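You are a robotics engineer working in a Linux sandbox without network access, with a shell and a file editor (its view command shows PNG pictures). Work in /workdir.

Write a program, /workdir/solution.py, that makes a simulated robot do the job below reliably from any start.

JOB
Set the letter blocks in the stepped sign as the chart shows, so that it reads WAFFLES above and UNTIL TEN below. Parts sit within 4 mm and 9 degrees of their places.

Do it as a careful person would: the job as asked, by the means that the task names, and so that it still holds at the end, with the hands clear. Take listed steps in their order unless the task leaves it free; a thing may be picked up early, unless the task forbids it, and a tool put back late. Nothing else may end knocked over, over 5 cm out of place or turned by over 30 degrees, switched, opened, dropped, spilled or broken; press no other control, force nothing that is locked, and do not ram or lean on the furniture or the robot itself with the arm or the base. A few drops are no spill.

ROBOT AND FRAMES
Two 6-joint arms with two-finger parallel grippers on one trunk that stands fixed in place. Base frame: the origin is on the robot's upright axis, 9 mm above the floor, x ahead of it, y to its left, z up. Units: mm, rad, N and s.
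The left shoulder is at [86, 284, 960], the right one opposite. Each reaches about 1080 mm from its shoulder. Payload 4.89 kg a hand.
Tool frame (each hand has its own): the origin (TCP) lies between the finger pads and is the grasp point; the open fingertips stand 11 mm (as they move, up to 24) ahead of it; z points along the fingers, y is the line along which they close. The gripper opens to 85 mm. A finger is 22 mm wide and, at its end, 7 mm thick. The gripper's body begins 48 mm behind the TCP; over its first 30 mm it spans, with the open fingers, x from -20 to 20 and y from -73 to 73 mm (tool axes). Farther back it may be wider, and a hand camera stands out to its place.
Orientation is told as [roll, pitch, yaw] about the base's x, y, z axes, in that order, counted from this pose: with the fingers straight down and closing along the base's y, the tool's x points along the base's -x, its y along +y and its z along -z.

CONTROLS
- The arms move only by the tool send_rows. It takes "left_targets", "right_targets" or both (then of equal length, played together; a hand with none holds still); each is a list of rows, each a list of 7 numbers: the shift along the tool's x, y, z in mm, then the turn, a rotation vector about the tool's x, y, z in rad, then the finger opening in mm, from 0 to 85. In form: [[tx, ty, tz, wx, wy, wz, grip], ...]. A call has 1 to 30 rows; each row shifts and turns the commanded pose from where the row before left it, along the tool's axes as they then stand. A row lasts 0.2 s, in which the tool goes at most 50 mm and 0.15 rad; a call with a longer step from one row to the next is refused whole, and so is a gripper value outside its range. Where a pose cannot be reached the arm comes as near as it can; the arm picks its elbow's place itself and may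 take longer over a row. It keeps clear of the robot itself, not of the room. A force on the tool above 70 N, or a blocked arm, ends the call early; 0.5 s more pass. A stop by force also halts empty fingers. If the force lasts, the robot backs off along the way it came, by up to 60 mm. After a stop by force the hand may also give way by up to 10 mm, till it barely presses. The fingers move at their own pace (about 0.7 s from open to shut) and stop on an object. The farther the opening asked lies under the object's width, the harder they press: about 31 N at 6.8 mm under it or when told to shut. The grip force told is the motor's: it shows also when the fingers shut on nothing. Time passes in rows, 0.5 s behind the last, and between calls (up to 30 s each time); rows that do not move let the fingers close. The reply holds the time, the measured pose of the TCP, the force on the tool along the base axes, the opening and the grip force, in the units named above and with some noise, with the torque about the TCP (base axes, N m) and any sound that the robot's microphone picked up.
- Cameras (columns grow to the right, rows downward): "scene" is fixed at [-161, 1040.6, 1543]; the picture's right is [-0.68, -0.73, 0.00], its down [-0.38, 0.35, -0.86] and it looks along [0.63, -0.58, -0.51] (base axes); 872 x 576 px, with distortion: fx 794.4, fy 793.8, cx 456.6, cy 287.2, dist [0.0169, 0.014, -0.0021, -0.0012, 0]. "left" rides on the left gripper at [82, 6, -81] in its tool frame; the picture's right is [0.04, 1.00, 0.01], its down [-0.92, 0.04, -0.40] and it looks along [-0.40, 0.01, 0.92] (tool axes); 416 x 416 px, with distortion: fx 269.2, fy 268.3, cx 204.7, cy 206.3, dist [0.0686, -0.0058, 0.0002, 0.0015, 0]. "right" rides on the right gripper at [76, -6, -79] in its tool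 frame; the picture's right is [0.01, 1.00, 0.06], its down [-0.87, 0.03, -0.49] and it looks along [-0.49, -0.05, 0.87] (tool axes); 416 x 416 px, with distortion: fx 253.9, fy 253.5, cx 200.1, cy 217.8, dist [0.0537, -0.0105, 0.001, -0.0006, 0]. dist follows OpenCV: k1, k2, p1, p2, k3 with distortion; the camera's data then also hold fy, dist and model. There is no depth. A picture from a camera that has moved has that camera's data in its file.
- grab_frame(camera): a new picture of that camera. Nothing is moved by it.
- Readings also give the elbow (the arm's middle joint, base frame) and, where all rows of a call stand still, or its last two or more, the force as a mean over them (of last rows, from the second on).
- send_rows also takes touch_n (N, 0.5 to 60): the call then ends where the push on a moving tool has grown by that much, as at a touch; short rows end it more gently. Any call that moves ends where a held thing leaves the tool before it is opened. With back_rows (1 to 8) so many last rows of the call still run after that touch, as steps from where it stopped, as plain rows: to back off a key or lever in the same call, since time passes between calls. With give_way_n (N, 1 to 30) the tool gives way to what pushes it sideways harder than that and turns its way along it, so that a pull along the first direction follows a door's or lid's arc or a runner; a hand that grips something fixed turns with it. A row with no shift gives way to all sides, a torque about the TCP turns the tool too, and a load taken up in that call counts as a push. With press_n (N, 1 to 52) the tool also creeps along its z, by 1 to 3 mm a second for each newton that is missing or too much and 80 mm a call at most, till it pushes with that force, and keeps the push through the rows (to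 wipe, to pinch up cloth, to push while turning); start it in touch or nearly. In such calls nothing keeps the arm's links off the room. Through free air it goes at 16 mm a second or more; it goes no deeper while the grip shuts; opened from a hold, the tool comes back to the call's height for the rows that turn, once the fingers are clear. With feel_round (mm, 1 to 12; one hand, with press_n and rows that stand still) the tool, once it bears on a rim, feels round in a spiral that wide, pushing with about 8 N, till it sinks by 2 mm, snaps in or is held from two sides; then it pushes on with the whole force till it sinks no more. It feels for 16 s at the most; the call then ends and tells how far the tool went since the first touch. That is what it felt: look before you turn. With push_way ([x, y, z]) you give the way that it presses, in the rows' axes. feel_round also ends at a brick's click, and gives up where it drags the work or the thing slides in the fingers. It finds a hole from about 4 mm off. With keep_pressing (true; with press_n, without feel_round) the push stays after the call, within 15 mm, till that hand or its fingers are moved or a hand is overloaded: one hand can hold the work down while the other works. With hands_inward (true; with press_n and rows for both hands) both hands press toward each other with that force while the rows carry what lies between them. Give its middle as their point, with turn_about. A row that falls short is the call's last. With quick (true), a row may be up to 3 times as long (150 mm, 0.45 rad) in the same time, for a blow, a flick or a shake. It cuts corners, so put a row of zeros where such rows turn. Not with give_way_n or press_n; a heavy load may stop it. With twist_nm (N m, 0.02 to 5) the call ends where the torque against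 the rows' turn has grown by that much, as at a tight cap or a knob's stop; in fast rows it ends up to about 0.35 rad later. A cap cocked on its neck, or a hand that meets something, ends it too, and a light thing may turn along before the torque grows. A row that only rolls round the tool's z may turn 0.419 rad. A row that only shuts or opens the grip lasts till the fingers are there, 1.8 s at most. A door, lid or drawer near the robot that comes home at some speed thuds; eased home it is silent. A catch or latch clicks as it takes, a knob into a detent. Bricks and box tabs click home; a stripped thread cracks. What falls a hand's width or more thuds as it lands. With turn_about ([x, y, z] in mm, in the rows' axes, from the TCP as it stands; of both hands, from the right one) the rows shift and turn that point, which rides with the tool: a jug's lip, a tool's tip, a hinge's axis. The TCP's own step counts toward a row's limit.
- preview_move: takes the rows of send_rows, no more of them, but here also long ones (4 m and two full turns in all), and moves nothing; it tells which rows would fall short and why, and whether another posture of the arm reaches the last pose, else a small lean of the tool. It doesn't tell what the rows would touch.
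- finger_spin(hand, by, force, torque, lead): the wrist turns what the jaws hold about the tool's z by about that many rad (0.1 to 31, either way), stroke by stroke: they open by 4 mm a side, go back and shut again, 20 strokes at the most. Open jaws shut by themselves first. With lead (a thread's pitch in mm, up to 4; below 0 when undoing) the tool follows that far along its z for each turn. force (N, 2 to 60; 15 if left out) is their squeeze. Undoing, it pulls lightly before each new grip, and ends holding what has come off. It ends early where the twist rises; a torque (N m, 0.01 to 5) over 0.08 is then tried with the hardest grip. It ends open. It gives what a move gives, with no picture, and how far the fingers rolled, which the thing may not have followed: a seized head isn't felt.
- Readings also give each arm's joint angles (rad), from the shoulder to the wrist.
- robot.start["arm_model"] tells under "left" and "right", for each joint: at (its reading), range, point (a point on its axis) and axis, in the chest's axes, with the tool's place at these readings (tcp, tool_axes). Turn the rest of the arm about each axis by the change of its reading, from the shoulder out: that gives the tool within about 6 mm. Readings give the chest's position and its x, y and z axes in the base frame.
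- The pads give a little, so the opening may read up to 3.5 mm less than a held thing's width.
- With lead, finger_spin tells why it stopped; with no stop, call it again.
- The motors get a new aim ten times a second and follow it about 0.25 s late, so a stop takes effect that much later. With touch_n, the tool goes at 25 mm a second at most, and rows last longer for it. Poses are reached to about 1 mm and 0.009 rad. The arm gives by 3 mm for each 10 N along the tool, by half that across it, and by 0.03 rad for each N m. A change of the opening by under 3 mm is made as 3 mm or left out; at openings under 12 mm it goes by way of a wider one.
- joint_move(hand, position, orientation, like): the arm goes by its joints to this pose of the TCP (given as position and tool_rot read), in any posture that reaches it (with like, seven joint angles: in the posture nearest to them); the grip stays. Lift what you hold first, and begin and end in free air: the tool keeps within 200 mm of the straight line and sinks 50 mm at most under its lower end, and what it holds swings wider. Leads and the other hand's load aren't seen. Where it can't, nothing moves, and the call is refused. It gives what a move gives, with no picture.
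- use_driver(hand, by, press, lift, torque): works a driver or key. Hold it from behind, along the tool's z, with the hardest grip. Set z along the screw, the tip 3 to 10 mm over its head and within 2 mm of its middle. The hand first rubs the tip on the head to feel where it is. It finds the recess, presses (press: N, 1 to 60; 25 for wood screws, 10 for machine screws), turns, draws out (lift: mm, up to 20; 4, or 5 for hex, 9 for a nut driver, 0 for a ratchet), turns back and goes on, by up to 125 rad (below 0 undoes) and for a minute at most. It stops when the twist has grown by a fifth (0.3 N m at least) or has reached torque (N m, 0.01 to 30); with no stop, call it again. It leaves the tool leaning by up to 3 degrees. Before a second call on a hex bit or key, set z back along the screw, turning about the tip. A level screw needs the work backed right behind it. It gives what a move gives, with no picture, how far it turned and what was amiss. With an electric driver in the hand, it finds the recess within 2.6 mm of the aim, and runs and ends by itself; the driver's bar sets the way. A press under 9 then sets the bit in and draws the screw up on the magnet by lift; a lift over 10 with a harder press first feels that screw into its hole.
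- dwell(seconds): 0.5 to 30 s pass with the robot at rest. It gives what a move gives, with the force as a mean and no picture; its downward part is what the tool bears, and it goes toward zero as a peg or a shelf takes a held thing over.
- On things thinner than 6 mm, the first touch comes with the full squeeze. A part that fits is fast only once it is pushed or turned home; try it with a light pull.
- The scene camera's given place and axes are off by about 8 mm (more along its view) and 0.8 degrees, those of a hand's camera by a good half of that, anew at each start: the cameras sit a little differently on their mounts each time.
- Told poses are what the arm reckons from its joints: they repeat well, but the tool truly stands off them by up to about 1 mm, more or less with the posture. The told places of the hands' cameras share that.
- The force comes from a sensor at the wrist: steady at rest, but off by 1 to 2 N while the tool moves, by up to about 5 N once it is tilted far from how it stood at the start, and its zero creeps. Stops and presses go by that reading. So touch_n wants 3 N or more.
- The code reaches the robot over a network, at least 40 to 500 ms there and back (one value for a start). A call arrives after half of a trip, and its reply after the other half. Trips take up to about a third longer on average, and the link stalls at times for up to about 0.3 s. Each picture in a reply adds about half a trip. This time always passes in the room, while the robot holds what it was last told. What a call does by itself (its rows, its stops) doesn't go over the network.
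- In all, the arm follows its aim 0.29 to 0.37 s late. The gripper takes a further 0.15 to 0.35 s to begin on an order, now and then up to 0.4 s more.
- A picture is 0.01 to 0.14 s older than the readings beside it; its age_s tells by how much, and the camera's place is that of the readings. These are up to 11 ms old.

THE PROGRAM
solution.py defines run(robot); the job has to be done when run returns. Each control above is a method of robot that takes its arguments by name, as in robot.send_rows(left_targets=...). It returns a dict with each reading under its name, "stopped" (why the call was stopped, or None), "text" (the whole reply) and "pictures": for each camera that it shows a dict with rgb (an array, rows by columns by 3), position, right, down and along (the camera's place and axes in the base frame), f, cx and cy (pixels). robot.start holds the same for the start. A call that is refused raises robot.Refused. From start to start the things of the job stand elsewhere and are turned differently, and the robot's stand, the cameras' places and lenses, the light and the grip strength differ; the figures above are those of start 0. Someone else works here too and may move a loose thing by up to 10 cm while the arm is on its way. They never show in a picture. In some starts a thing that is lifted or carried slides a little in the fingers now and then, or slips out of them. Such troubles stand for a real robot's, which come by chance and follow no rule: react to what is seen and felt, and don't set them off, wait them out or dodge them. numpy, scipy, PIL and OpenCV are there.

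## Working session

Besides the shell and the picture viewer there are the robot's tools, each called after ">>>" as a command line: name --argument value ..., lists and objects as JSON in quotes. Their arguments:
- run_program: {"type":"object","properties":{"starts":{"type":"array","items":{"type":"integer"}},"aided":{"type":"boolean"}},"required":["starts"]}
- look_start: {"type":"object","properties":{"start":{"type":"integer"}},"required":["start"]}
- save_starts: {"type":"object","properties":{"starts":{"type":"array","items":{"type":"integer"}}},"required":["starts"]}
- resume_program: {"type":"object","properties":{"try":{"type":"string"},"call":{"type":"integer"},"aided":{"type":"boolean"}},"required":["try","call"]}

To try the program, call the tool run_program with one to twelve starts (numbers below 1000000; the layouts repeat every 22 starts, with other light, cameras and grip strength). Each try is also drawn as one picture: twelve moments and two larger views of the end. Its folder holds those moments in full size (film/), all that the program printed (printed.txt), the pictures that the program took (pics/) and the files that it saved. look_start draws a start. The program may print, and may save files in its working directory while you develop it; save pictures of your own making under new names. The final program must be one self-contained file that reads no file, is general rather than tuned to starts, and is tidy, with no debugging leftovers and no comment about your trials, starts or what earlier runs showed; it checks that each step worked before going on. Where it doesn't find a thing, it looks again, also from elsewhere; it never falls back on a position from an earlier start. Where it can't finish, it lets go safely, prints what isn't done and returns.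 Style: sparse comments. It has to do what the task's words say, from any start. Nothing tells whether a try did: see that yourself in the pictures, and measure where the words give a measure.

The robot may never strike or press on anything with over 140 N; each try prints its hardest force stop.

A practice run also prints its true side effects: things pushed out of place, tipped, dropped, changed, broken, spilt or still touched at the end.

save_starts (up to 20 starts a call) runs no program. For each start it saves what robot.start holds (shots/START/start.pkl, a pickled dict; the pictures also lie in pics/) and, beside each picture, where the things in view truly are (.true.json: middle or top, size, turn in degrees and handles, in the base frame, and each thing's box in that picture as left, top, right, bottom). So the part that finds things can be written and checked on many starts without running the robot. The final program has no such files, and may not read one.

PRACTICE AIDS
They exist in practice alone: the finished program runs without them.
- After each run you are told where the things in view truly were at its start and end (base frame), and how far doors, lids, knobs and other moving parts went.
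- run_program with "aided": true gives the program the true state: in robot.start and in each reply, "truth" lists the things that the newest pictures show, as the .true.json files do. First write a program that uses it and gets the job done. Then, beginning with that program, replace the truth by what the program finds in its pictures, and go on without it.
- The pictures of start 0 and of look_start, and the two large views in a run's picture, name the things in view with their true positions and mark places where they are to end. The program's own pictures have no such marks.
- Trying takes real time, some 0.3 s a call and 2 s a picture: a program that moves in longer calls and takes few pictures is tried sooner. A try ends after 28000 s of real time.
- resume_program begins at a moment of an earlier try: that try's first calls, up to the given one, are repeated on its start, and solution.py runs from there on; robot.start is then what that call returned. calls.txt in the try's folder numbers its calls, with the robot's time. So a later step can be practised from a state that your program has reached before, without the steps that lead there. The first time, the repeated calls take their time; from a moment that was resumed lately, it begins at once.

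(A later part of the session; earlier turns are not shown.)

```bash
cd /workdir; cat src/p1_base.py src/p2_view.py
```

```text
"""Sets letter blocks in a stepped sign so that it reads WAFFLES above and UNTIL TEN below.

Lengths are in mm, angles in rad and poses are 4x4 matrices in the base frame. The frame of a
block, of the sign and of the chart has x to the reader's right, y away from the reader and z up.
"""
import copy
import itertools
import weakref
from collections import Counter, namedtuple

import cv2
import numpy as np
from scipy import ndimage
from scipy.optimize import least_squares
from scipy.spatial.transform import Rotation

LINES = ("UNTIL TEN", "WAFFLES")

# Proportions of the parts; their common scale is measured.
BLOCK = np.array([32.0, 12.0, 48.0])
ROUNDING = 1.3
PITCH = 38.0
POCKET = np.array([33.0, 13.3, 12.0])
ROW_Y = (-28.0, 28.0)
ROW_Z = (26.0, 62.0)
SIGN_PARTS = (((-180, -50, 0), (180, 50, 14)), ((-180, -44, 14), (180, -12, 26)),
              ((-180, 12, 14), (180, 50, 50)), ((-180, 12, 50), (180, 44, 62)))
CHART = np.array([430.0, 155.0, 268.0])
TABLE = np.array([700.0, 1200.0])
GROOVE_HEIGHT, RACK_HEIGHT = 6.0, 14.0
AHEAD = np.array([800.0, 100.0, 740.0])  # The middle of the reach, at a usual table's height.

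X, Y, Z = np.eye(3)
FINGERS_DOWN = np.diag([-1.0, 1.0, -1.0])
CORNERS = np.array(list(itertools.product((-1.0, 1.0), repeat=3)))


class Trouble(Exception):
    """A step did not work; places tells where things may have changed."""

    def __init__(self, what, *places):
        super().__init__(what)
        self.places = list(places)


# ---------------------------------------------------------------- geometry

def turn(vector):
    return Rotation.from_rotvec(vector).as_matrix()


def pose(position=(0, 0, 0), axes=np.eye(3)):
    position, axes = np.asarray(position, float), np.asarray(axes, float)
    out = np.zeros(np.broadcast_shapes(position.shape[:-1], axes.shape[:-2]) + (4, 4))
    out[..., :3, :3], out[..., :3, 3], out[..., 3, 3] = axes, position, 1
    return out


def flat_pose(x, y, z, yaw):
    x, y, z, yaw = np.broadcast_arrays(x, y, z, yaw)
    return pose(np.stack([x, y, z], -1), turn(yaw[..., None] * Z))


def scaled(rows):
    """Frames, with the scale in their axes, for rows of (x, y, z, yaw, scale)."""
    frames = flat_pose(*np.moveaxis(rows[..., :4], -1, 0))
    frames[..., :3, :3] *= rows[..., 4, None, None]
    return frames


def inverse(frame):
    return np.linalg.inv(frame)


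def apply(frame, points):
    """Points (n, 3) of one frame or of a stack of frames, in the parent frame."""
    return np.asarray(points) @ np.swapaxes(frame[..., :3, :3], -1, -2) + frame[..., None, :3, 3]


def shifted(frame, shift):
    return pose(frame[..., :3, 3] + shift, frame[..., :3, :3])


def moved(frame, step):
    """The frame after steps of a shift and a turn about its own origin, both in base axes."""
    return pose(frame[:3, 3] + step[..., :3], turn(step[..., 3:]) @ frame[:3, :3])


def nudged(frame, step):
    """The frame after steps (dx, dy, dyaw) on the table."""
    return moved(frame, step @ np.eye(6)[[0, 1, 5]])


def heading(vector):
    return np.arctan2(vector[..., 1], vector[..., 0])


def norm(vectors):
    return np.linalg.norm(vectors, axis=-1)


def unit(vectors):
    return vectors / np.maximum(norm(vectors), 1e-9)[..., None]


def difference(a, b):
    """Distance and angle between two poses."""
    return norm(a[:3, 3] - b[:3, 3]), Rotation.from_matrix(a[:3, :3].T @ b[:3, :3]).magnitude()


def grid(*axes):
    return np.stack(np.meshgrid(*axes, indexing="ij"), -1).reshape(-1, len(axes)).astype(float)


def ramp(value, zero, one):
    return np.clip((value - zero) / (one - zero), 0, 1)


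def climb(score, start, steps, rounds):
    """Pattern search for the greatest score; score takes a stack of parameter rows."""
    best = np.array(start, float)
    pattern = grid(*[(0, -step, step) if step else (0,) for step in steps])
    pattern = pattern[np.count_nonzero(pattern, 1) <= 3]
    for _ in range(rounds):
        for _ in range(8):
            values = score(best + pattern)
            index = int(np.argmax(values))
            best = best + pattern[index]
            if index == 0:
                break
        pattern = pattern / 2
    return best, float(values[index])


class Box:
    def __init__(self, frame, half):
        self.frame, self.half = frame, np.asarray(half, float)

    @classmethod
    def between(cls, frame, low, high):
        low, high = np.asarray(low, float), np.asarray(high, float)
        return cls(frame @ pose((low + high) / 2), (high - low) / 2)

    def local(self, points):
        return (points - self.frame[:3, 3]) @ self.frame[:3, :3]

    def corners(self, grow=0.0):
        return apply(self.frame, CORNERS * (self.half + grow))

    def distance(self, points):
        beyond = np.moveaxis(np.abs(self.local(points)) - self.half, -1, 0).copy()
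        return np.sqrt(np.sum(np.maximum(beyond, 0) ** 2, 0)) + np.minimum(beyond.max(0), 0)

    def hides(self, eye, points, grow=0.0):
        """Whether the box stands between the eye and each point."""
        start = self.local(eye)
        way = self.local(points) - start
        way = np.where(np.abs(way) < 1e-9, 1e-9, way)
        a, b = (-self.half - grow - start) / way, (self.half + grow - start) / way
        enter, leave = np.minimum(a, b).max(-1), np.maximum(a, b).min(-1)
        return (enter < leave) & (enter < 1) & (leave > 0)


def hidden(boxes, eye, points, grow=0.0):
    out = np.zeros(np.broadcast_shapes(np.shape(eye), np.shape(points))[:-1], bool)
    for box in boxes:
        out |= box.hides(eye, points, grow)
    return out


def room(centres, radii, boxes, most=40.0):
    """The least distance from the boxes for each row of balls."""
    least = np.full(len(centres), most)
    low, high = (centres - radii[:, None]).min(1) - most, (centres + radii[:, None]).max(1) + most
    for box in boxes:
        corners = box.corners()
        near = ((low < corners.max(0)) & (high > corners.min(0))).all(1)
        least[near] = np.minimum(least[near], (box.distance(centres[near]) - radii).min(1))
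    return least


# ---------------------------------------------------------------- the arm's shape

def fingertip(gap):
    """How far the fingertips stand ahead of the TCP at this opening."""
    return np.sqrt(57.5 ** 2 - (gap / 2 - 5.7) ** 2) - 33.0


def finger_balls(gap):
    """Balls (x, y, z, radius) in the tool frame that stand for both fingers."""
    side, tip = gap / 2, fingertip(gap)
    balls = [(x, side + 3.6, tip - back, 3.6) for x in (-8, 0, 8) for back in (3, 9, 16, 24, 33)]
    balls += [(x, side + out, tip - back, radius) for x in (-3, 3)
              for out, back, radius in ((8, 20, 6), (11, 30, 7), (14, 40, 9), (24, 51, 9))]
    balls += [(x, side + 8, tip - 46, 8) for x in (-12, 12)]
    balls += [(x, side * 0.6 + 10, tip - 64, 10) for x in (-10, 10)]
    balls += [(0, side * 0.6 + 41, tip - 68, 12), (0, 62, -80, 14)]
    balls = np.array(balls, float)
    return np.vstack([balls, balls * [1, -1, 1, 1]])


class Kinematics:
    """Postures are (heading, shoulder, elbow, wrist pitch from level, wrist roll, spin)."""

    LEAST_ELBOW = 0.11
    MOST_SPIN = 2.95

    def __init__(self, model, chest):
        points, axes = np.array(model["point"]), np.array(model["axis"])
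        across = axes[1]
        self.shoulder = points[0] + chest
        self.upper = norm(np.cross(points[3] - points[1], across))
        self.fore = norm(np.cross(points[4] - points[3], across))
        self.offset = (points[5] - points[0]) @ across
        self.wrist = norm(np.cross(points[6] - points[5], axes[6]))
        self.tool = abs((points[5] - model["tcp"]) @ axes[6])
        self.span = (self.upper + self.fore) * np.cos(self.LEAST_ELBOW / 2)

    def chain(self, postures):
        """Tool poses, the joints (elbow and three at the wrist) and the arm's sideways axis."""
        head, lift, elbow, pitch, roll, spin = np.moveaxis(np.asarray(postures)[..., None], -2, 0)
        out, across = np.cos(head) * X + np.sin(head) * Y, np.cos(head) * Y - np.sin(head) * X
        axes = turn(head * Z) @ turn(pitch * Y) @ turn(roll * X) @ turn(spin * Z) @ FINGERS_DOWN
        first = self.shoulder + self.upper * (np.sin(lift) * out + np.cos(lift) * Z)
        second = first + self.fore * (np.sin(lift + elbow) * out + np.cos(lift + elbow) * Z)
        third = second + self.offset * across
        fourth = third + self.wrist * (np.cos(pitch) * out - np.sin(pitch) * Z)
        return pose(fourth + self.tool * axes[..., 2], axes), (first, second, third, fourth), across

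    def tool_pose(self, postures):
        return self.chain(postures)[0]

    def solve(self, tools, short=0.0):
        """The postures nearest to tool poses, and whether each can be taken and falls short by no more than that."""
        along = tools[..., :3, 2]
        centre = tools[..., :3, 3] - self.tool * along - self.shoulder
        head = heading(centre) - np.arcsin(np.clip(self.offset / norm(centre[..., :2]), -1, 1))
        rest = turn(-head[..., None] * Z) @ tools[..., :3, :3] @ FINGERS_DOWN
        pitch = np.arctan2(rest[..., 0, 2], rest[..., 2, 2])
        roll = -np.arcsin(np.clip(rest[..., 1, 2], -1, 1))
        spin = np.arctan2(rest[..., 1, 0], rest[..., 1, 1])
        out = centre[..., 0] * np.cos(head) + centre[..., 1] * np.sin(head) - self.wrist * np.cos(pitch)
        up = centre[..., 2] + self.wrist * np.sin(pitch)
        cosine = (out ** 2 + up ** 2 - self.upper ** 2 - self.fore ** 2) / (2 * self.upper * self.fore)
        elbow = np.arccos(np.clip(cosine, -1, np.cos(self.LEAST_ELBOW)))
        lift = np.arctan2(out, up) - np.arctan2(self.fore * np.sin(elbow), self.upper + self.fore * np.cos(elbow))
        fine = ((np.hypot(out, up) < self.span + short) & (out > 150) & (elbow < 2.6) & (lift > -0.6)
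                & (np.abs(spin) < self.MOST_SPIN) & (np.abs(roll) < 1.1) & (pitch < 0.9) & (pitch > -1.3))
        return np.stack([head, lift, elbow, pitch, roll, spin], -1), fine

    def link_balls(self, postures):
        """Centres (postures, n, 3) and radii of balls that stand for the arm's links."""
        tools, (elbow, second, third, fourth), across = self.chain(postures)
        inward, along = np.sign(self.offset) * across, tools[..., :3, 2]
        ahead = (fourth - third) / self.wrist
        balls = [(elbow + (second - elbow) * share, 48) for share in np.linspace(0.15, 1, 8)]
        balls += [(elbow, 52), (elbow + 135 * inward, 68), (second - 15 * inward, 48), (second + 65 * inward, 44)]
        balls += [(third + step * ahead, 47) for step in (-20, 15, 50)]
        balls += [(fourth + step * along, 46) for step in (-20, 15, 50, 85)]
        return np.stack([centre for centre, _ in balls], -2), np.array([radius for _, radius in balls], float)


# ---------------------------------------------------------------- pictures

def chroma(rgb):
    """Redness, blueness, and a greenness that warm and cool light leave nearly alone."""
    logs = np.log(cv2.GaussianBlur(rgb.astype(np.float32), (0, 0), 0.7) + 8)
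    red, blue = logs[..., 0] - logs[..., 1], logs[..., 2] - logs[..., 1]
    return np.dstack([red, blue, -0.72 * red - 0.28 * blue])


class Camera:
    """What is learnt about one camera: where it really is, and how it shows colours.

    The correction holds its shift and turn on the hand, and how far the whole hand stands off its told place.
    """

    SPREAD = np.array([3.5, 3.5, 6, 0.007, 0.007, 0.007, 1, 1, 1])

    def __init__(self):
        self.correction = np.zeros(9)
        self.table = self.white = self.rays = None

    @staticmethod
    def mount(correction):
        return pose(correction[:3], turn(correction[3:6]))

    @classmethod
    def corrected(cls, told, correction):
        return shifted(told @ cls.mount(correction), correction[6:])

    def learn_colours(self, views):
        """The table's colour is the greenest that is common in the middle of the robot's reach."""
        lit = [view.clear & (view.rgb[..., 1] > 40) for view in views]
        images = (np.dstack([chroma(view.rgb), view.rgb, view.ground(AHEAD[2])]) for view in views)
        colours, rgb, ground = np.hsplit(np.vstack([image[mask][::5] for image, mask in zip(images, lit)]), 3)
        distances = norm(ground - AHEAD)
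        ahead = colours[distances < max(300, np.percentile(distances, 10))]
        green = ahead[:, 2] - ahead[:, 0]
        self.table = np.median(ahead[green > np.percentile(green, 80) - 0.08], 0)
        pale = (colours[:, 2] < self.table[2] - 0.05) & (colours[:, 0] - colours[:, 1] < 0.4) & (rgb.max(1) < 250)
        light = rgb[pale].min(1)
        self.white = np.median(colours[pale][light >= np.percentile(light, 90)], 0) if pale.any() else np.zeros(3)
        self.white[2] = min(self.white[2], self.table[2] - 0.07)


class View:
    """One picture, with maps of where it shows table, wood and pale things."""

    def __init__(self, picture, camera, tool, gap):
        self.camera, self.tool = camera, tool
        self.rgb = np.asarray(picture["rgb"])
        self.size = np.array(self.rgb.shape[1::-1])
        left, _, right = np.linalg.svd(np.array([picture[key] for key in ("right", "down", "along")], float).T)
        self.told = pose(picture["position"], left @ right)
        self.focal = np.array([picture["f"], picture.get("fy", picture["f"])])
        self.centre = np.array([picture["cx"], picture["cy"]])
        self.dist = np.array(picture.get("dist", np.zeros(5)), float)
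        self.frame = camera.corrected(self.told, camera.correction)
        self.clear = ~self.finger_mask(gap)
        if camera.table is None:
            camera.learn_colours([self])
        self.refresh()

    def finger_mask(self, gap):
        mask = np.zeros(self.rgb.shape[:2], np.uint8)
        spare = 1.0 if self.camera.correction.any() else 7.0
        balls = finger_balls(gap)
        shell = unit(np.vstack([CORNERS, np.eye(3), -np.eye(3)]))
        for ball in balls[balls[:, 2] > -45]:
            self.paint(mask, apply(self.tool, ball[:3] + shell * (ball[3] + spare)))
        self.paint(mask, Box.between(self.tool, (-20, -73, -78), (20, 73, -48)).corners(spare + 2))
        return ndimage.binary_closing(np.pad(mask, 6, "edge"), iterations=5)[6:-6, 6:-6]

    def refresh(self):
        """Takes over what has been learnt about the camera."""
        camera = self.camera
        self.frame = camera.corrected(self.told, camera.correction)
        colours = chroma(self.rgb)
        red, blue, green = np.moveaxis(colours - camera.white.astype(np.float32), -1, 0)
        margin = float((camera.white - camera.table) @ (0.24, 0.34, 0))
        warmth = ((colours - camera.table) @ (1, 0.25, 0) - margin).astype(np.float32)
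        light = self.rgb.astype(np.float32)
        table = ramp(warmth, 0.02, -0.02) * ramp(red, 0.14, 0.08) * ramp(blue, 0.08, 0) * ramp(light.max(2), 235, 205)
        plain = (table > 0.9) & self.clear
        light /= np.median(light[plain].mean(1)) if plain.any() else 80.0
        blue_light = light[..., 2] / np.float32(np.exp(camera.white[1]))
        unlettered = cv2.morphologyEx(blue_light, cv2.MORPH_CLOSE, np.ones((7, 7))) + 0.01
        brown = (1 - table) * ramp(5 * green + 0.5 * np.log(unlettered), -0.3, -0.7)
        pale = cv2.morphologyEx((1 - table - brown) * ramp(unlettered, 0.2, 0.8), cv2.MORPH_OPEN, np.ones((3, 3)))
        paper = (1 - table) * ramp(red - blue, 0.35, 0.2) * ramp(light.mean(2), 0.8, 1.2)
        wood = ramp(red, 0.17, 0.27) * ramp(light[..., 0], 0.7, 1.1)
        self.green, self.brown, self.pale, self.paper, self.wood = table, brown, pale, paper, wood
        # In the shade, blocks take on the table's colour.
        self.bare = cv2.erode(table * ramp(colours[..., 1] - camera.table[1], -0.36, -0.12).clip(0.25), np.ones((3, 3)))

    @property
    def eye(self):
        return self.frame[:3, 3]

    def pixels(self, local):
        """Pixels of points given in the camera's own frame."""
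        depth = np.maximum(local[..., 2], 1.0)
        x, y = np.clip(local[..., 0] / depth, -9, 9), np.clip(local[..., 1] / depth, -9, 9)
        k1, k2, p1, p2, k3 = self.dist
        r = np.minimum(x * x + y * y, 2.0)
        gain = 1 + r * (k1 + r * (k2 + r * k3))
        return np.stack([x * gain + 2 * p1 * x * y + p2 * (r + 2 * x * x),
                         y * gain + 2 * p2 * x * y + p1 * (r + 2 * y * y)], -1) * self.focal + self.centre

    def project(self, points, frame=None):
        frame = self.frame if frame is None else frame
        return self.pixels((points - frame[:3, 3]) @ frame[:3, :3])

    def shows(self, pixels, border=2):
        """Whether pixels lie in the picture and off the fingers."""
        inside = ((pixels >= border) & (pixels <= self.size - 1 - border)).all(-1)
        index = np.clip(np.rint(pixels), 0, self.size - 1).astype(int)
        return inside & self.clear[index[..., 1], index[..., 0]]

    def ground(self, height):
        """The point at this height that each pixel looks at."""
        if self.camera.rays is None:
            pixels = grid(*map(np.arange, self.size)).reshape(*self.size, 2).swapaxes(0, 1)
            flat = cv2.undistortPoints(((pixels - self.centre) / self.focal).reshape(-1, 1, 2), np.eye(3), self.dist)
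            self.camera.rays = np.dstack([flat.reshape(pixels.shape), np.ones(pixels.shape[:2])])
        rays = self.camera.rays @ self.frame[:3, :3].T
        return self.eye + rays * (height - self.eye[2]) / np.minimum(rays[..., 2:], -1e-3)

    def paint(self, image, points, value=1):
        """Fills the outline of a convex thing."""
        outline = cv2.convexHull(np.rint(self.project(points) * 8).astype(np.int32))
        cv2.fillConvexPoly(image, outline, value, shift=3)

    def grain(self):
        """A map of the way that edges run, as the cosine and sine of twice its angle; weak where there are none."""
        logs = np.log(self.rgb.astype(np.float32) + 15)
        x, y = (cv2.Sobel(logs, -1, *order) for order in ((1, 0), (0, 1)))
        sums = np.dstack([part.sum(2) for part in (y * y - x * x, -2 * x * y, x * x + y * y)])
        sums = cv2.GaussianBlur(sums, (0, 0), 1.5)
        return sums[..., :2] / (sums[..., 2:] + 0.3)

    def at(self, image, points):
        """A map's values at points in space, and whether each point is in view."""
        pixels = self.project(points)
        return sample(image, pixels), self.shows(pixels)


def sample(image, pixels):
    flat = pixels.reshape(-1, 2).astype(np.float32)
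    padded = np.zeros((len(flat) // 1024 + 1, 1024, 2), np.float32)
    padded.reshape(-1, 2)[:len(flat)] = flat
    values = cv2.remap(np.asarray(image, np.float32), padded, None, cv2.INTER_LINEAR)
    return values.reshape((-1,) + image.shape[2:])[:len(flat)].reshape(pixels.shape[:-1] + image.shape[2:])


class Edges:
    """Points on a thing's edges, matched to the edges in one picture.

    Where falling is set, the picture has to get darker to the left of the edge's way, seen from above.
    """

    def __init__(self, view, frame, points, ways, reach, falling=None, blockers=(), image=None):
        world = apply(frame, points)
        pixels = view.project(world)
        tangents = unit(view.project(world + ways @ frame[:3, :3].T) - pixels)
        normals = tangents[:, ::-1] * [1, -1]
        usable = view.shows(pixels, reach + 3) & ~hidden(blockers, view.eye, world, 1.0)
        offsets = np.arange(-reach - 1, reach + 1.01, 0.5)
        strip = (pixels[:, None, None] + offsets[:, None, None] * normals[:, None, None]
                 + np.array([-1.2, 0, 1.2])[:, None] * tangents[:, None, None])
        profile = sample(view.rgb if image is None else image, strip).mean(2)
        change = profile[:, 2:] - profile[:, :-2]
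        strength = norm(change) + 2 * np.abs(change @ [-0.72, 1, -0.28])
        if falling is not None:
            strength *= ~falling[:, None] | (change.sum(-1) < 0)
        before, here, after = strength[:, :-2], strength[:, 1:-1], strength[:, 2:]
        offsets = offsets[2:-2]
        peaks = here * ((here > before) & (here >= after))
        pick = np.arange(len(points)), np.argmax(np.sqrt(peaks) * np.exp(-0.7 * (offsets / reach) ** 2), 1)
        bend = np.minimum(before - 2 * here + after, -1e-6)[pick]
        shift = offsets[pick[1]] + np.clip(0.25 * (before - after)[pick] / bend, -0.25, 0.25)
        weights = ramp(peaks[pick] / (profile.mean((1, 2)) + 30), 0.06, 0.25)
        keep = usable & (weights > 0)
        self.view, self.sought = view, int(usable.sum())
        self.points, self.normals, self.weights = points[keep], normals[keep], weights[keep]
        self.found = (pixels + shift[:, None] * normals)[keep]

    def misfit(self, frame, camera_frame=None):
        pixels = self.view.project(apply(frame, self.points), camera_frame)
        return ((pixels - self.found) * self.normals).sum(1)

    def residuals(self, frame, camera_frame=None, width=0.6):
        """Misfits in units of their spread, with outliers damped."""
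        misfit = self.misfit(frame, camera_frame)
        return np.sign(misfit) * np.sqrt(self.weights * np.log1p((misfit / width) ** 2))

    def support(self, frame):
        return float(np.sum(np.abs(self.misfit(frame)) < 1.0)) / max(self.sought, 1)


def along_edges(segments, spacing, trim):
    """Points along line segments, clear of their ends, and the segments' ways."""
    points, ways = [np.zeros((0, 3))], [np.zeros((0, 3))]
    for start, end in np.asarray(segments, float):
        length = norm(end - start)
        steps = np.linspace(trim, length - trim, max(2, int(length / spacing)))
        points.append(start + steps[:, None] * unit(end - start))
        ways.append(np.tile(unit(end - start), (len(steps), 1)))
    return np.vstack(points), np.vstack(ways)


def rectangle(centre, half):
    corners = np.asarray(centre) + np.array([(-1, -1, 0), (1, -1, 0), (1, 1, 0), (-1, 1, 0)]) * [*half, 0]
    return list(zip(corners, np.roll(corners, -1, 0)))
```

```bash
cd /workdir; cat src/p3_room.py src/p4_sign.py
```

```text
# ---------------------------------------------------------------- table and chart

class Table:
    """The table top. Its frame has x from the robot's side to the far wall."""

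    def __init__(self, views, height):
        self.height, self.half = height, TABLE / 2
        cell, origin = 4.0, np.array([-200.0, -1400.0])
        xs, ys = origin[0] + cell * np.arange(500), origin[1] + cell * np.arange(750)
        cells = grid(xs, ys, [height]).reshape(len(xs), len(ys), 3)
        votes = np.zeros(cells.shape[:2])
        for view in views:
            alike = ramp(norm((chroma(view.rgb) - view.camera.table) * (1, 0.3, 0)), 0.17, 0.1)
            top, seen = view.at(view.green * alike, cells)
            votes += seen * np.where(top > 0.5, 1.0, -0.4)
        if (votes > 0).sum() * cell ** 2 < 0.2 * TABLE.prod():
            raise Trouble("the table is not in view")
        votes = ndimage.gaussian_filter(np.clip(votes, -0.05, 0.2).T, 1.5).astype(np.float32)

        def score(rows, step=16):
            axes = [np.linspace(step / 2 - half, half - step / 2, int(2 * half / step)) for half in self.half]
            points = apply(flat_pose(rows[:, 0], rows[:, 1], 0, rows[:, 2]), grid(*axes, [0]))
            return sample(votes, (points[..., :2] - origin) / cell).sum(1)

        tries = grid(np.arange(500, 1300, 50), np.arange(-700, 900, 50), np.arange(-0.9, 0.91, 0.1))
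        (x, y, self.yaw), _ = climb(score, tries[np.argmax(score(tries, 100))], (32, 32, 0.064), 6)
        self.frame = flat_pose(x, y, height, self.yaw)
        self.votes = votes  # DEV

    def inset(self, points):
        """How far points lie inside the table's outline."""
        return (self.half - np.abs((points - self.frame[:3, 3]) @ self.frame[:3, :2])).min(-1)

    def spots(self, step, border, height=0.0):
        """A grid of points over the table."""
        axes = [np.linspace(border - half, half - border, int(2 * (half - border) / step) + 1) for half in self.half]
        return apply(self.frame, grid(*axes, [height]))

    def boxes(self):
        """The top and the walls behind it and at its right end."""
        deep, wide = self.half
        return [Box.between(self.frame, (-1500, -1500, -200), (1500, 1500, 0)),
                Box.between(self.frame, (deep, -1500, -200), (deep + 500, 1500, 1500)),
                Box.between(self.frame, (-1500, -wide - 500, -200), (1500, -wide, 1500))]


class Chart:
    """The leaning chart, found by its two orange bands on white; its frame is at its lower edge."""

    def __init__(self, views, table):
        self.views, self.height = views, table.height
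        spots = table.spots(16, 60)
        spots = spots[np.abs((spots - table.frame[:3, 3]) @ table.frame[:3, 1]) < table.half[1] - 200]
        tries = np.array([(x, y, table.yaw - np.pi / 2 + yaw, 0.97) for x, y, _ in spots
                          for yaw in np.radians(np.arange(-36, 37, 6))])
        scores = np.concatenate([self.score(part, 5) for part in np.array_split(tries, 20)])
        fits = [climb(self.score, start, (10, 10, 0.05, 0.04), 3) for start in tries[np.argsort(-scores)[:24]]]
        (x, y, yaw, scale), _ = max(fits, key=lambda fit: fit[1])
        self.frame, self.size = flat_pose(x, y, self.height, yaw), CHART * scale

    def score(self, rows, count=9):
        frames = scaled(np.insert(rows, 2, self.height, 1))
        along, sides = np.linspace(-0.46, 0.46, count), np.linspace(0.05, 0.95, count)

        def face(across, up):
            return grid(across, up)[:, [0, 1, 1]] * CHART

        def rim(outward):
            return np.vstack([face(along, [*-outward, *1 + outward]), face([*-0.5 - outward, *0.5 + outward], sides)])

        bands, white = face(along, (0.145, 0.23, 0.445, 0.525)), face(along, (0.1, 0.34, 0.6, 0.75))
        steps = np.array([0.008, 0.022, 0.05])
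        total = 0.0
        for view in self.views:
            for image, points, sign in ((view.wood, bands, 2), (view.paper, white, 2),
                                        (view.paper, rim(-steps), 2), (view.paper, rim(steps), -2)):
                values, seen = view.at(image, apply(frames, points))
                total = total + sign * ((values - 0.5) * seen).mean(1)
        return total

    def boxes(self):
        wide, deep, high = self.size
        slope = self.frame @ pose(axes=turn(-np.arctan2(deep, high) * X))
        return [Box.between(slope, (-wide / 2, 0, 0), (wide / 2, 60, np.hypot(deep, high))),
                Box.between(self.frame, (-wide / 2, 0, 0), (wide / 2, deep + 30, 4)),
                Box.between(self.frame, (-wide / 2, deep * 0.6, 0), (wide / 2, deep + 30, high * 0.6))]


def find_racks(views, table, blockers):
    """Boxes for the wide, low things on the table."""
    xs, ys = (np.arange(10 - half, half - 10, 3.0) for half in table.half)
    cells = apply(table.frame, grid(xs, ys, [RACK_HEIGHT / 2])).reshape(len(xs), len(ys), 3)
    votes = np.zeros(cells.shape[:2])
    for view in views:
        green, seen = view.at(view.green, cells)
        seen[seen] = ~hidden(blockers, view.eye, cells[seen], 3)
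        votes += seen * np.where(green > 0.5, -3, 1)
    disc = cv2.getStructuringElement(cv2.MORPH_ELLIPSE, (17, 17))
    labels, count = ndimage.label(ndimage.binary_opening(votes > 0, disc))
    racks = []
    for label in range(1, count + 1):
        centre, size, degrees = cv2.minAreaRect(cells[labels == label][:, :2].astype(np.float32))
        if min(size) > 100:
            frame = flat_pose(*centre, table.height + RACK_HEIGHT / 2, np.radians(degrees))
            racks.append(Box(frame, np.array([*size, RACK_HEIGHT]) / 2))
    return racks


# ---------------------------------------------------------------- the sign

POCKETS = [(letter, np.array([(index - (len(line) - 1) / 2) * PITCH, y, z]))
           for line, y, z in zip(LINES, ROW_Y, ROW_Z) for index, letter in enumerate(line)]
MOUTHS = np.array([mouth for _, mouth in POCKETS])


class Sign:
    """The stepped sign; its state is (x, y, z of its foot, yaw, scale)."""

    RIMS = along_edges([side for mouth in MOUTHS for side in rectangle(mouth, POCKET[:2] / 2)], 4.5, 3)
    RAILS = along_edges([side for y, z in zip(ROW_Y, ROW_Z) for side in rectangle((0, y, z), (179.6, 15.9))], 8, 4)
    BLOCK_ENDS = grid((-15.6, 15.6), (-3.5, -1.2, 1.2, 3.5), [BLOCK[2] - POCKET[2] - 0.4])
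    HOLES = MOUTHS[:, None] + grid((-13, 0, 13), (-3, 3), [0])
    WOOD = np.vstack([(MOUTHS[:, None] + grid((-PITCH / 2, PITCH / 2), [0], [0])).reshape(-1, 3),
                      (MOUTHS[:, None] + grid([0], (-11.5, 11.5), [0])).reshape(-1, 3),
                      grid((-174, -160, -146, 146, 160, 174), (ROW_Y[1] - 3, ROW_Y[1] + 3), ROW_Z[1:])])
    AROUND = np.vstack([grid(np.linspace(-170, 170, 8), [-56], [7]), grid(np.linspace(-170, 170, 8), [56], [45]),
                        grid((-186, 186), ROW_Y[:1], (7, 26)), grid((-186, 186), ROW_Y[1:], (7, 62))])

    def __init__(self, state):
        self.state = np.array(state, float)

    @property
    def frame(self):
        return flat_pose(*self.state[:4])

    @property
    def scale(self):
        return self.state[4]

    def boxes(self):
        return [Box.between(self.frame, *(np.array(part) * self.scale)) for part in SIGN_PARTS]

    def walls(self):
        """The sign's solid parts, with a slot for each row of pockets."""
        parts = [SIGN_PARTS[0], SIGN_PARTS[2]]
        for ((left, front, low), (right, back, high)), y in zip(SIGN_PARTS[1::2], ROW_Y):
            parts += [((left, front, low), (right, y - POCKET[1] / 2, high)),
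                      ((left, y + POCKET[1] / 2, low), (right, back, high))]
        return [Box.between(self.frame, *(np.array(part) * self.scale)) for part in parts]

    def mouths(self):
        return apply(self.frame, MOUTHS * self.scale)

    def seat(self, index):
        """The pose of a block that stands in this pocket."""
        return self.frame @ pose((MOUTHS[index] + (BLOCK[2] / 2 - POCKET[2]) * Z) * self.scale)

    @staticmethod
    def open_to(view, frame, points):
        """Whether points of the sign are not behind its own high step."""
        eye = apply(inverse(frame), [view.eye])[0]
        return ~hidden([Box.between(pose(), *part) for part in SIGN_PARTS[2:]], eye, points, -0.2)

    @classmethod
    def scorer(cls, views, blockers, filled=()):
        """A function that tells how well states of the sign fit the colours in these views."""
        holes = np.delete(cls.HOLES, list(filled), 0).reshape(-1, 3)
        tops = cls.HOLES[list(filled)].reshape(-1, 3) + (BLOCK[2] - POCKET[2]) * Z
        maps = []
        for view in views:
            free = np.ones(view.clear.shape, np.uint8)
            for box in blockers:
                view.paint(free, box.corners(), 0)
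            red = view.rgb[..., 0].astype(np.float32)
            woody = cv2.dilate(view.wood, np.ones((41, 41))) * (1 - view.green) * free
            share = red / (cv2.dilate(red * (view.wood > 0.3), np.ones((41, 41))) + 1)
            maps += [(view, woody * ramp(share, 0.65, 0.35), holes, 1 - len(filled) / len(POCKETS)),
                     (view, view.pale * free, tops, len(filled) / len(POCKETS)),
                     (view, view.wood * free * ramp(share, 0.45, 0.8), cls.WOOD, 1.5),
                     (view, view.green * free, cls.AROUND, 0.5)]

        def score(rows):
            total, frames = 0.0, scaled(rows)
            for view, image, points, weight in maps:
                values, seen = view.at(image, apply(frames, points))
                seen &= cls.open_to(view, frames[len(frames) // 2], points)
                total = total + weight * ((values - 0.3) * seen).sum(1) / max(len(points), 1)
            return total

        return score

    @classmethod
    def find(cls, views, table, blockers):
        """The sign that fits these views best, or None if they show too little wood."""
        spots = table.spots(8, 0, 35)
        woody = sum(np.prod(view.at(view.wood, spots), 0) * ~hidden(blockers, view.eye, spots, 8)
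                    for view in views)
        spots, woody = spots[woody > 0.5], woody[woody > 0.5]
        if len(spots) < 60:
            return None
        centres, yaws = spots[::len(spots) // 200 + 1], np.arange(0, np.pi, 0.08)
        bars = []
        for yaw in yaws:
            local = np.abs((spots - centres[:, None]) @ turn(yaw * Z)[:, :2])
            bars.append((2.0 * (local < (175, 55)).all(-1) - (local < (215, 95)).all(-1)) @ woody)
        yaw, centre = np.unravel_index(np.argmax(bars), np.shape(bars))
        score, steps = cls.scorer(views, blockers), (3, 3, 3, 0.02, 0.012)
        fits = []
        for way in yaws[yaw] + np.array([0, np.pi]):
            tries = grid(np.arange(-60, 61, 6), np.arange(-48, 49, 6), [table.height],
                         way + np.arange(-0.2, 0.21, 0.04), [0.96])
            tries[:, :2] = tries[:, :2] @ turn(way * Z)[:2, :2].T + centres[centre, :2]
            for start in tries[np.argsort(-score(tries))[:2]]:
                fits.append(climb(score, cls.counted_off(score, climb(score, start, steps, 1)[0]), steps, 3))
        return cls(max(fits, key=lambda fit: fit[1])[0])

    def nearby(self, views, blockers, filled):
        """The states that fit the colours in these views best, of those to which the sign may have been moved."""
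        score, shifts = self.scorer(views, blockers, filled), np.arange(-120, 121, 6)
        groups = [self.state + grid(shifts, shifts, [0], [yaw], [0]) for yaw in np.arange(-0.8, 0.81, 0.05)]
        fits = [climb(score, tries[np.argmax(score(tries))], (3, 3, 0, 0.02, 0), 3) for tries in groups]
        return [state for state, _ in sorted(fits, key=lambda fit: -fit[1])[:4]]

    @staticmethod
    def counted_off(score, state):
        """The best of the states that differ from this one by whole pockets."""
        tries = state + np.outer(np.arange(-4, 5) * PITCH * state[4], (np.cos(state[3]), np.sin(state[3]), 0, 0, 0))
        return tries[np.argmax(score(tries))]

    @classmethod
    def edges(cls, view, reach, blockers, frame):
        points, ways = (np.vstack(pair) for pair in zip(cls.RIMS, cls.RAILS))
        falling = np.arange(len(points)) < len(cls.RIMS[0])
        keep = cls.open_to(view, frame, points)
        return Edges(view, frame, points[keep], ways[keep], reach, falling[keep], blockers)

    @classmethod
    def ends(cls, view, reach, blockers, frame, filled):
        """Matches the short upper edges of the blocks in the filled pockets."""
        points = (MOUTHS[list(filled), None] + cls.BLOCK_ENDS).reshape(-1, 3)
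        ways = np.tile(-np.sign(cls.BLOCK_ENDS[:, :1]) * Y, (len(filled), 1))
        cores = [Box(box.frame, box.half - 2) for box in blockers]
        keep = cls.open_to(view, frame, points)
        return Edges(view, frame, points[keep], ways[keep], reach, np.ones(keep.sum(), bool), cores)

    def aligned(self, view):
        """The state near this one that best fits the colours of one view."""
        score = self.scorer([view], ())
        tries = self.state + grid(np.arange(-15, 16, 3), np.arange(-15, 16, 3), (-5, 0, 5), (-0.02, 0, 0.02), [0])
        return climb(score, tries[np.argmax(score(tries))], (1.5, 1.5, 2.5, 0.01, 0), 2)[0]

    @classmethod
    def fitted(cls, view, spread, reaches, start, blockers=(), filled=()):
        """The state that fits the edges in one view, with those of the blocks in its pockets, and its own edges."""
        spread, step = np.diag(spread) @ np.eye(4, 5), np.zeros(4)

        def residuals(step, matches, width):
            frame = scaled(start + step @ spread)
            return np.concatenate([edges.residuals(frame, width=width) for edges in matches] + [step])

        for reach in reaches:
            frame = scaled(start + step @ spread)
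            own, ends = cls.edges(view, reach, blockers, frame), cls.ends(view, 3 * reach - 3, blockers, frame, filled)
            step = least_squares(residuals, step, args=((own, ends), 0.3 * reach)).x
        return start + step @ spread, own

    def calibrate(self, views):
        """Finds the sign's state and the cameras' corrections, and returns the views that agree."""
        fits = [self.fitted(view, (5, 5, 8, 0.02), (4, 3, 2), self.aligned(view)) for view in views]
        matches = [edges for state, edges in fits if edges.sought > 80 and edges.support(scaled(state)) > 0.55]
        cameras = list(dict.fromkeys(edges.view.camera for edges in matches))

        def corrections(values):
            return dict(zip(cameras, values[5:].reshape(-1, 9) * Camera.SPREAD))

        def residuals(values, width):
            frames = [Camera.corrected(edges.view.told, corrections(values)[edges.view.camera]) for edges in matches]
            parts = [0.4 * edges.residuals(scaled(values[:5]), frame, width) for edges, frame in zip(matches, frames)]
            return np.concatenate(parts + [values[5:], (values[:5] - self.state) / (30, 30, 15, 1, 0.05)])

        values = np.concatenate([self.state] + [camera.correction / Camera.SPREAD for camera in cameras])
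        for width in (3.0, 1.0, 0.6):
            values = least_squares(residuals, values, args=(width,), x_scale="jac").x
        self.state = values[:5]
        for camera, correction in corrections(values).items():
            camera.correction = correction
        for view in views:
            view.refresh()
        return [edges.view for edges in matches if edges.support(scaled(self.state)) > 0.5]
```

```bash
cd /workdir; cat src/p5_blocks.py
```

```text
# ---------------------------------------------------------------- the blocks

STANDING, LYING, ON_EDGE = np.eye(3), turn(-np.pi / 2 * X), turn(np.pi / 2 * Y)
HALF_TURNS = pose(axes=turn(np.pi * np.array([0 * X, Y, Z, X])))


# The strokes of each letter, in mm from the middle of the block's face.
STROKES = {
    "A": [[(-6.3, -5), (0, 19.3), (6.3, -5)], [(-4.5, 0.8), (4.5, 0.8)]],
    "E": [[(4, 19.3), (-2.7, 19.3), (-2.7, -5), (4, -5)], [(-2.7, 7.7), (2.7, 7.7)]],
    "F": [[(4.3, 19.3), (-2.7, 19.3), (-2.7, -5)], [(-2.7, 7.7), (2.8, 7.7)]],
    "H": [[(-5.3, 19.3), (-5.3, -5)], [(5.2, 19.3), (5.2, -5)], [(-5.3, 7.7), (5.2, 7.7)]],
    "I": [[(0, 19.3), (0, -5)]],
    "L": [[(-2.2, 19.3), (-2.2, -5), (5, -5)]],
    "M": [[(-7.7, -5), (-6.5, 19.3), (0, -5), (6.5, 19.3), (7.7, -5)]],
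    "N": [[(-5.3, -5), (-5.3, 19.3), (5, -5), (5, 19.3)]],
    "P": [[(-4.3, -5), (-4.3, 19.3), (2, 19.3), (5, 17), (5.6, 13), (5, 9), (2, 6.7), (-4.3, 6.7)]],
    "S": [[(5, 14), (3.5, 18), (0, 19.5), (-3.7, 18), (-4.8, 14), (-3, 10), (3, 4), (5, 0), (3.8, -3.7), (0, -5),
           (-3.7, -3.5), (-5.3, 0.5)]],
    "T": [[(-5, 19.3), (5, 19.3)], [(0, 19.3), (0, -5)]],
    "U": [[(-5.6, 19.3), (-5.6, 1), (-4, -3.5), (0, -5), (4, -3.5), (5.3, 1), (5.3, 19.3)]],
    "W": [[(-9, 19.3), (-5, -5), (0, 19.3), (5, -5), (9.3, 19.3)]],
}


def glyph(strokes):
    """The ink on a block's face, one pixel to the mm, with the rows running upward."""
    image = np.zeros((int(BLOCK[2]) * 8, int(BLOCK[0]) * 8), np.float32)
    cv2.polylines(image, [np.int32((stroke + BLOCK[::2] / 2) * 8) for stroke in strokes], False, 1.0, 24)
    return cv2.resize(image, None, fx=1 / 8, fy=1 / 8, interpolation=cv2.INTER_AREA)


def box_surface(counts):
    """Points spread over the faces of the cube from -1 to 1, their normals and their shares of a face."""
    points, normals, shares = [], [], []
    for axis, side in itertools.product(range(3), (-1, 1)):
        face = grid(*[[side] if other == axis else np.linspace(-1, 1, count) * (1 - 0.5 / count)
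                      for other, count in enumerate(counts)])
        points += list(face)
        normals += [np.eye(3)[axis]] * len(face)
        shares += [1 / len(face)] * len(face)
    return np.array(points), np.array(normals), np.array(shares)


SURFACE, NORMALS, SHARES = box_surface((4, 2, 5))
RIDGES = along_edges([(a, b) for a, b in itertools.combinations(CORNERS * BLOCK / 2, 2) if sum(a == b) == 2], 5, 3)


def sunk(frames, size, boxes):
    """How deep a block would be inside the boxes in each pose."""
    return -room(apply(frames, SURFACE * size / 2), np.zeros(len(SURFACE)), boxes, 0.0)


class Block:
    """A block, with the odds of each letter in each of the four ways that its box may be turned."""

    FACE = grid(np.arange(-21.5, 22), [-BLOCK[1] / 2], np.arange(-13.5, 14))[:, ::-1].reshape(44, 28, 3) / BLOCK
    FIELD = grid((-10, 10), [-BLOCK[1] / 2], (-7, 20)) / BLOCK
    GLYPHS = np.dstack([glyph(strokes)[::way, ::way] for way in (1, -1) for strokes in STROKES.values()])

    def __init__(self, frame, size):
        self.frame, self.size = frame, size
        self.odds = np.zeros((4, len(STROKES))) + ((frame @ HALF_TURNS)[:, 2, 2:3] > 0.9)
        self.sharpness = np.zeros(4)
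        self.views_read = weakref.WeakSet()

    @property
    def centre(self):
        return self.frame[:3, 3]

    @property
    def box(self):
        return Box(self.frame, self.size / 2)

    @property
    def upright(self):
        return abs(self.frame[2, 2]) > 0.9

    @property
    def lead(self):
        return np.ptp(np.sort(self.odds, None)[-2:])

    @property
    def letter(self):
        return list(STROKES)[np.argmax(self.odds[0])] if self.lead > 8 else None

    def edges(self, view, reach, blockers=()):
        """Matches the rounded edges that face the camera."""
        core, eye = self.size / 2 - ROUNDING, self.box.local(view.eye)
        segments = []
        for a, b in itertools.combinations(CORNERS, 2):
            facing = (a * eye - core)[a == b]
            if len(facing) == 2 and facing.max() > ROUNDING:
                outward = (a + b) / 2
                outward[a == b] *= unit(np.ones(2) if facing.min() > 0 else np.abs(facing[::-1]))
                segments.append(np.array([a, b]) * core + ROUNDING * outward)
        return Edges(view, self.frame, *along_edges(segments, 2.0, 0.8), reach, blockers=blockers)

    def refine(self, views, blockers=(), askew=False):
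        """Shifts and turns the block, on its base unless it lies askew, till its edges fit; tells how many do."""
        spread = np.array([2, 2, 2 * askew, 0.1 * askew, 0.1 * askew, 0.1])

        def residuals(step, matches, width):
            frame = moved(self.frame, step * spread)
            return np.concatenate([edges.residuals(frame, width=width) for edges in matches] + [step])

        for reach in (5, 3, 2) if askew else (3, 2):
            matches = [self.edges(view, reach, blockers) for view in views]
            step = least_squares(residuals, np.zeros(6), args=(matches, 0.3 * reach), ftol=2e-4).x
            self.frame = moved(self.frame, step * spread)
        weights = [edges.sought + 1 for edges in matches]
        return np.average([edges.support(self.frame) for edges in matches], weights=weights)

    def held(self, view, grip, gap):
        """Measures how the block sits in the fingers, and returns the grip as it really is."""
        bare = copy.copy(view)
        bare.clear = np.ones_like(view.clear)
        fingers = [Box(view.tool @ pose((0, side * (gap / 2 + 6.2), fingertip(gap) - 30)), (11, 5, 30))
                   for side in (1, -1)]
        spread, step = np.array([0.6, 1.0, 0.3, 0.005]), np.zeros(4)

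        def frame(step):
            step = step * spread
            return view.tool @ pose(step[:3], turn(step[3] * Y)) @ inverse(grip)

        def residuals(step, edges, width):
            return np.concatenate([0.6 * edges.residuals(frame(step), width=width), step])

        for reach in (4, 2):
            self.frame = frame(step)
            edges = self.edges(bare, reach, fingers)
            step = least_squares(residuals, step, args=(edges, 0.3 * reach)).x
        self.frame = frame(step)
        log("held", (step * spread)[:3] @ grip[:3, :3].T, f"{step[3] * spread[3]:.3f} {edges.support(self.frame):.2f}")  # DEV
        return inverse(self.frame) @ view.tool

    def legibility(self, way, eyes, blockers):
        """About how many pixels a mm of one face takes up, seen from each eye."""
        frame = self.frame @ HALF_TURNS[way]
        corners = apply(frame, self.FIELD * self.size)
        rays = corners.mean(0) - eyes
        facing = unit(rays) @ frame[:3, 1]
        return 260 * facing / norm(rays) * (facing > 0.2) * ~hidden(blockers, eyes[..., None, :], corners, 2).any(-1)

    def misfits(self, view, frame):
        """How badly each letter, upright and upside down, and a bare face fit the picture of a face."""
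        pixels = view.project(apply(frame, self.FACE * self.size))
        face = sample(view.rgb, pixels).mean(2) + 1
        ink = 1 - face / cv2.morphologyEx(face, cv2.MORPH_CLOSE, np.ones((1, 21)), borderType=cv2.BORDER_REPLICATE)
        slope = np.array([pixels[23, 14], pixels[22, 15]]) - pixels[22, 14]
        misfits = []
        for blur in (0.6, 0.9, 1.3):
            kernel = np.exp(-0.5 * (norm(grid(range(-9, 10), range(-9, 10)) @ slope) / blur) ** 2).reshape(19, 19)
            glyphs = cv2.filter2D(self.GLYPHS, -1, kernel / kernel.sum(), borderType=cv2.BORDER_CONSTANT)
            for row, column in itertools.product(range(5), range(1, 4)):
                part = glyphs[row:row + 44, column:column + 28].reshape(ink.size, -1)
                shared, own = ink.ravel() @ part, (part ** 2).sum(0)
                depth = np.clip(shared / own, 0.55, 1.1)
                misfits.append(depth ** 2 * own - 2 * depth * shared)
        bare = (ink ** 2).sum() + 1.0
        return bare + np.min(misfits, 0).reshape(2, -1), bare

    def read(self, view, blockers):
        if view in self.views_read or not view.shows(view.project(self.box.corners(-2))).all():
            return
        self.views_read.add(view)
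        way = 0 if self.box.local(view.eye)[1] < 0 else 2
        sharpness = self.legibility(way, view.eye, blockers)
        seen = Block(self.frame @ HALF_TURNS[way], self.size)
        if sharpness < 0.15 or seen.refine([view], blockers) < 0.5:
            return
        lettered, bare = self.misfits(view, seen.frame)
        weight = 60 * min(sharpness, 0.7) ** 1.5
        if lettered.min() < 0.35 * bare or lettered.min() > bare:
            self.odds[way:way + 2] += weight * np.log(bare / lettered)
        self.sharpness[way:way + 2] = max(self.sharpness[way], sharpness)
        likeliest = np.argmax(self.odds.max(1))
        order = np.arange(4) ^ likeliest
        self.frame = self.frame @ HALF_TURNS[likeliest]
        self.odds, self.sharpness = self.odds[order], self.sharpness[order]


class Evidence:
    """What some views tell of where blocks are: above 0 where they show a block, below where they don't."""

    def __init__(self, views, table, chart, sign, racks):
        self.views, self.table, self.chart, self.sign, self.racks = views, table, chart, sign, racks
        self.size, self.solids = BLOCK * sign.scale, sign.boxes()
        self.suspects = []
        self.maps = []
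        for view in views:
            free, wooden = view.clear.astype(np.uint8), np.zeros(view.clear.shape, np.uint8)
            for box in chart.boxes():
                view.paint(free, box.corners(6), 0)
            for box in self.solids + racks:
                view.paint(wooden, box.corners())
            backed = table.inset(view.ground(table.height)) > 8
            self.maps.append(np.float32((view.pale * backed - 2 * view.bare - 0.4 * view.brown * wooden) * free))

    def explain(self, block):
        for view, image in zip(self.views, self.maps):
            view.paint(image, block.box.corners(1 + norm(block.centre - view.eye) / 400), 0)

    def at(self, view, image, points):
        values, seen = view.at(image, points)
        middle = points.reshape(-1, 3).mean(0)
        near = [box for box in self.solids if box.hides(view.eye, middle, norm(points - middle).max())]
        return values * (seen & ~hidden(near, view.eye, points, 1.0))

    def sums(self, frames):
        """For block poses, the area (in block faces) that speaks for each and that which speaks against."""
        points = apply(frames, SURFACE * self.size / 2)
        areas = SHARES * (NORMALS @ (self.size[1] / self.size)) / 2
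        sums = np.zeros((2, len(frames)))
        for view, image in zip(self.views, self.maps):
            if view.shows(view.project(points[::10, ::5])).any():
                rays = frames[:, :3, 3] - view.eye
                weights = areas * np.abs(np.einsum("nij,ni->nj", frames[:, :3, :3], unit(rays)) @ NORMALS.T)
                values = self.at(view, image, points) * weights * np.minimum(1, (300 / norm(rays)) ** 2)[:, None]
                sums += np.maximum(values, 0).sum(1), np.maximum(-values, 0).sum(1)
        return sums

    def best_near(self, spot, axes, base):
        """The likeliest pose near a spot for a block that rests in this way at this height."""
        height = self.table.height + base + np.abs(axes[2]) @ self.size / 2

        def frames(rows):
            return flat_pose(rows[..., 0], rows[..., 1], height, rows[..., 2]) @ pose(axes=axes)

        def score(rows):
            return np.subtract(*self.sums(frames(rows)))

        tries = grid(spot[0] + np.arange(-10, 11, 5), spot[1] + np.arange(-10, 11, 5), np.arange(8) * np.pi / 8)
        best, value = climb(score, tries[np.argmax(score(tries))], (2.5, 2.5, 0.2), 3)
        return value, frames(best)

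    def denies(self, block):
        (pro,), (contra,) = self.sums(block.frame[None])
        return contra > 0.5 * pro + 0.03

    def rests(self, spot):
        """The ways in which a block can rest at a spot, and how high over the table."""
        if any(rack.distance(spot * [1, 1, 0] + rack.frame[2, 3] * Z) < 0 for rack in self.racks):
            return [*itertools.product((STANDING, ON_EDGE), (GROOVE_HEIGHT, RACK_HEIGHT)), (LYING, RACK_HEIGHT)]
        return [(axes, 0) for axes in (STANDING, LYING, ON_EDGE)]

    def resting(self, spot, known):
        """The best fitting block that rests squarely at a spot, or None."""
        fits = []
        for rest in self.rests(spot):
            value, frame = self.best_near(spot, *rest)
            block = Block(frame, self.size)
            if value > 0.3 and not self.denies(block) and sunk(frame[None], self.size, self.solids) < 2:
                support = self.outlined(block, known)
                if support > (0.4 if block.upright else 0.55):
                    fits.append((support * value, block))
        return max(fits, key=lambda fit: fit[0])[1] if fits else None

    def paleness(self, points):
        return sum(self.at(view, image, points) * np.minimum(1, (300 / norm(points - view.eye)) ** 2)
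                   for view, image in zip(self.views, self.maps))

    def find(self, spots, known):
        """The blocks that rest over these spots, besides the known ones; what else is pale goes to the suspects."""
        for block in known:
            self.explain(block)
        over_sign = spots[self.solids[0].distance(spots) < 2]
        seeds = np.vstack([spots + height * Z for height in (7, 25, 40)]
                          + [over_sign + height * Z for height in (55, 70, 85, 102)])
        found = []
        while len(seeds):
            values = self.paleness(seeds)
            seeds, values = seeds[values > 0.5], values[values > 0.5]
            crowd = (norm((seeds[:, None] - seeds)[..., :2]) < 12) @ values
            if crowd.max(initial=0) < 6:
                break
            near = norm((seeds - seeds[np.argmax(crowd)])[:, :2]) < 12
            spot = np.average(seeds, 0, near * values ** 2)
            block = self.resting(spot, known + found)
            if block:
                found.append(block)
                self.explain(block)
            else:
                self.suspects.append(spot)
            seeds = seeds[~near]
        return found

    def lined(self, frames, grains):
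        """For block poses, how well the edges that face the cameras run along edges in the pictures."""
        ridges = RIDGES[0] * (self.size - 0.6) / BLOCK
        points, ahead, total = apply(frames, ridges), apply(frames, ridges + RIDGES[1]), 0.0
        for view, grain in zip(self.views, grains):
            facing = (apply(inverse(frames), [view.eye]) * np.sign(ridges) * (RIDGES[1] == 0) > self.size / 2).any(-1)
            angles = 2 * heading(view.project(ahead) - view.project(points))
            values, seen = view.at(grain, points)
            seen &= facing & ~hidden(self.solids, view.eye, points)
            total = total + np.mean((values[..., 0] * np.cos(angles) + values[..., 1] * np.sin(angles) - 0.2) * seen, 1)
        return total

    def find_askew(self, spot, known):
        """The block near a point, in whatever way it lies, or None."""
        for block in known:
            self.explain(block)
        points = spot + grid(*[np.arange(-36, 37, 4)] * 3)
        values = self.paleness(points) * (points[:, 2] > self.table.height)
        if values.max() < 1.5:
            return None
        start = pose(points[values > 0.7 * values.max()].mean(0))
        solids = self.sign.walls() + self.table.boxes() + [block.box for block in known]
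        solids += [Box(box.frame, box.half - 5) for box in self.chart.boxes()]
        grains = [view.grain() for view in self.views]

        def score(frames):
            return np.subtract(*self.sums(frames)) - 0.1 * sunk(frames, self.size, solids)

        def settled(row, weight):
            def merits(rows):
                frames = moved(start, rows)
                return score(frames) + self.lined(frames, grains) - weight * rows[:, 2]

            return moved(start, climb(merits, row, [5] * 3 + [0.25] * 3, 3)[0])

        def fitted(frame):
            block = Block(frame, self.size)
            support, (value,) = self.outlined(block, known, True), score(block.frame[None])
            sound = value > 0.1 if support > 0.8 else support > 0.6 and value > 0.3 and not self.denies(block)
            return support + 0.3 * value, sound, block

        tries = grid([0], [0], [0], *[np.linspace(-1.4, 1.4, 8)] * 3)
        tries = tries[np.argsort(-score(moved(start, tries)))[:48:4]]
        fits = [fitted(settled(*pair)) for pair in zip(tries, itertools.cycle((0, 0.02, 0.04)))]
        fits += [fitted(seat) for seat in map(self.sign.seat, range(len(POCKETS))) if norm(seat[:3, 3] - spot) < 45]
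        for steps in np.random.default_rng(0).normal(size=(12, 4, 6)) * ([3] * 3 + [0.15] * 3):
            fits.sort(key=lambda fit: -fit[0])
            fits += [fitted(moved(block.frame, step)) for (_, _, block), step in zip(fits, steps)]
        _, sound, block = max(fits, key=lambda fit: fit[0])
        log("askew", spot.round(), np.round([_], 2), np.round([self.outlined(copy.copy(block), known, True)], 2))  # DEV
        return block if sound else None

    def outlined(self, block, blocks, askew=False):
        """Fits a block to its edges in the nearest views and tells how well they bear it out."""
        views = [view for view in self.views if view.shows(view.project(block.centre), 10)]
        views.sort(key=lambda view: norm(view.eye - block.centre))
        blockers = self.solids + [other.box for other in blocks if other is not block]
        return block.refine(views[:5], blockers, askew) if views else 0.0
```

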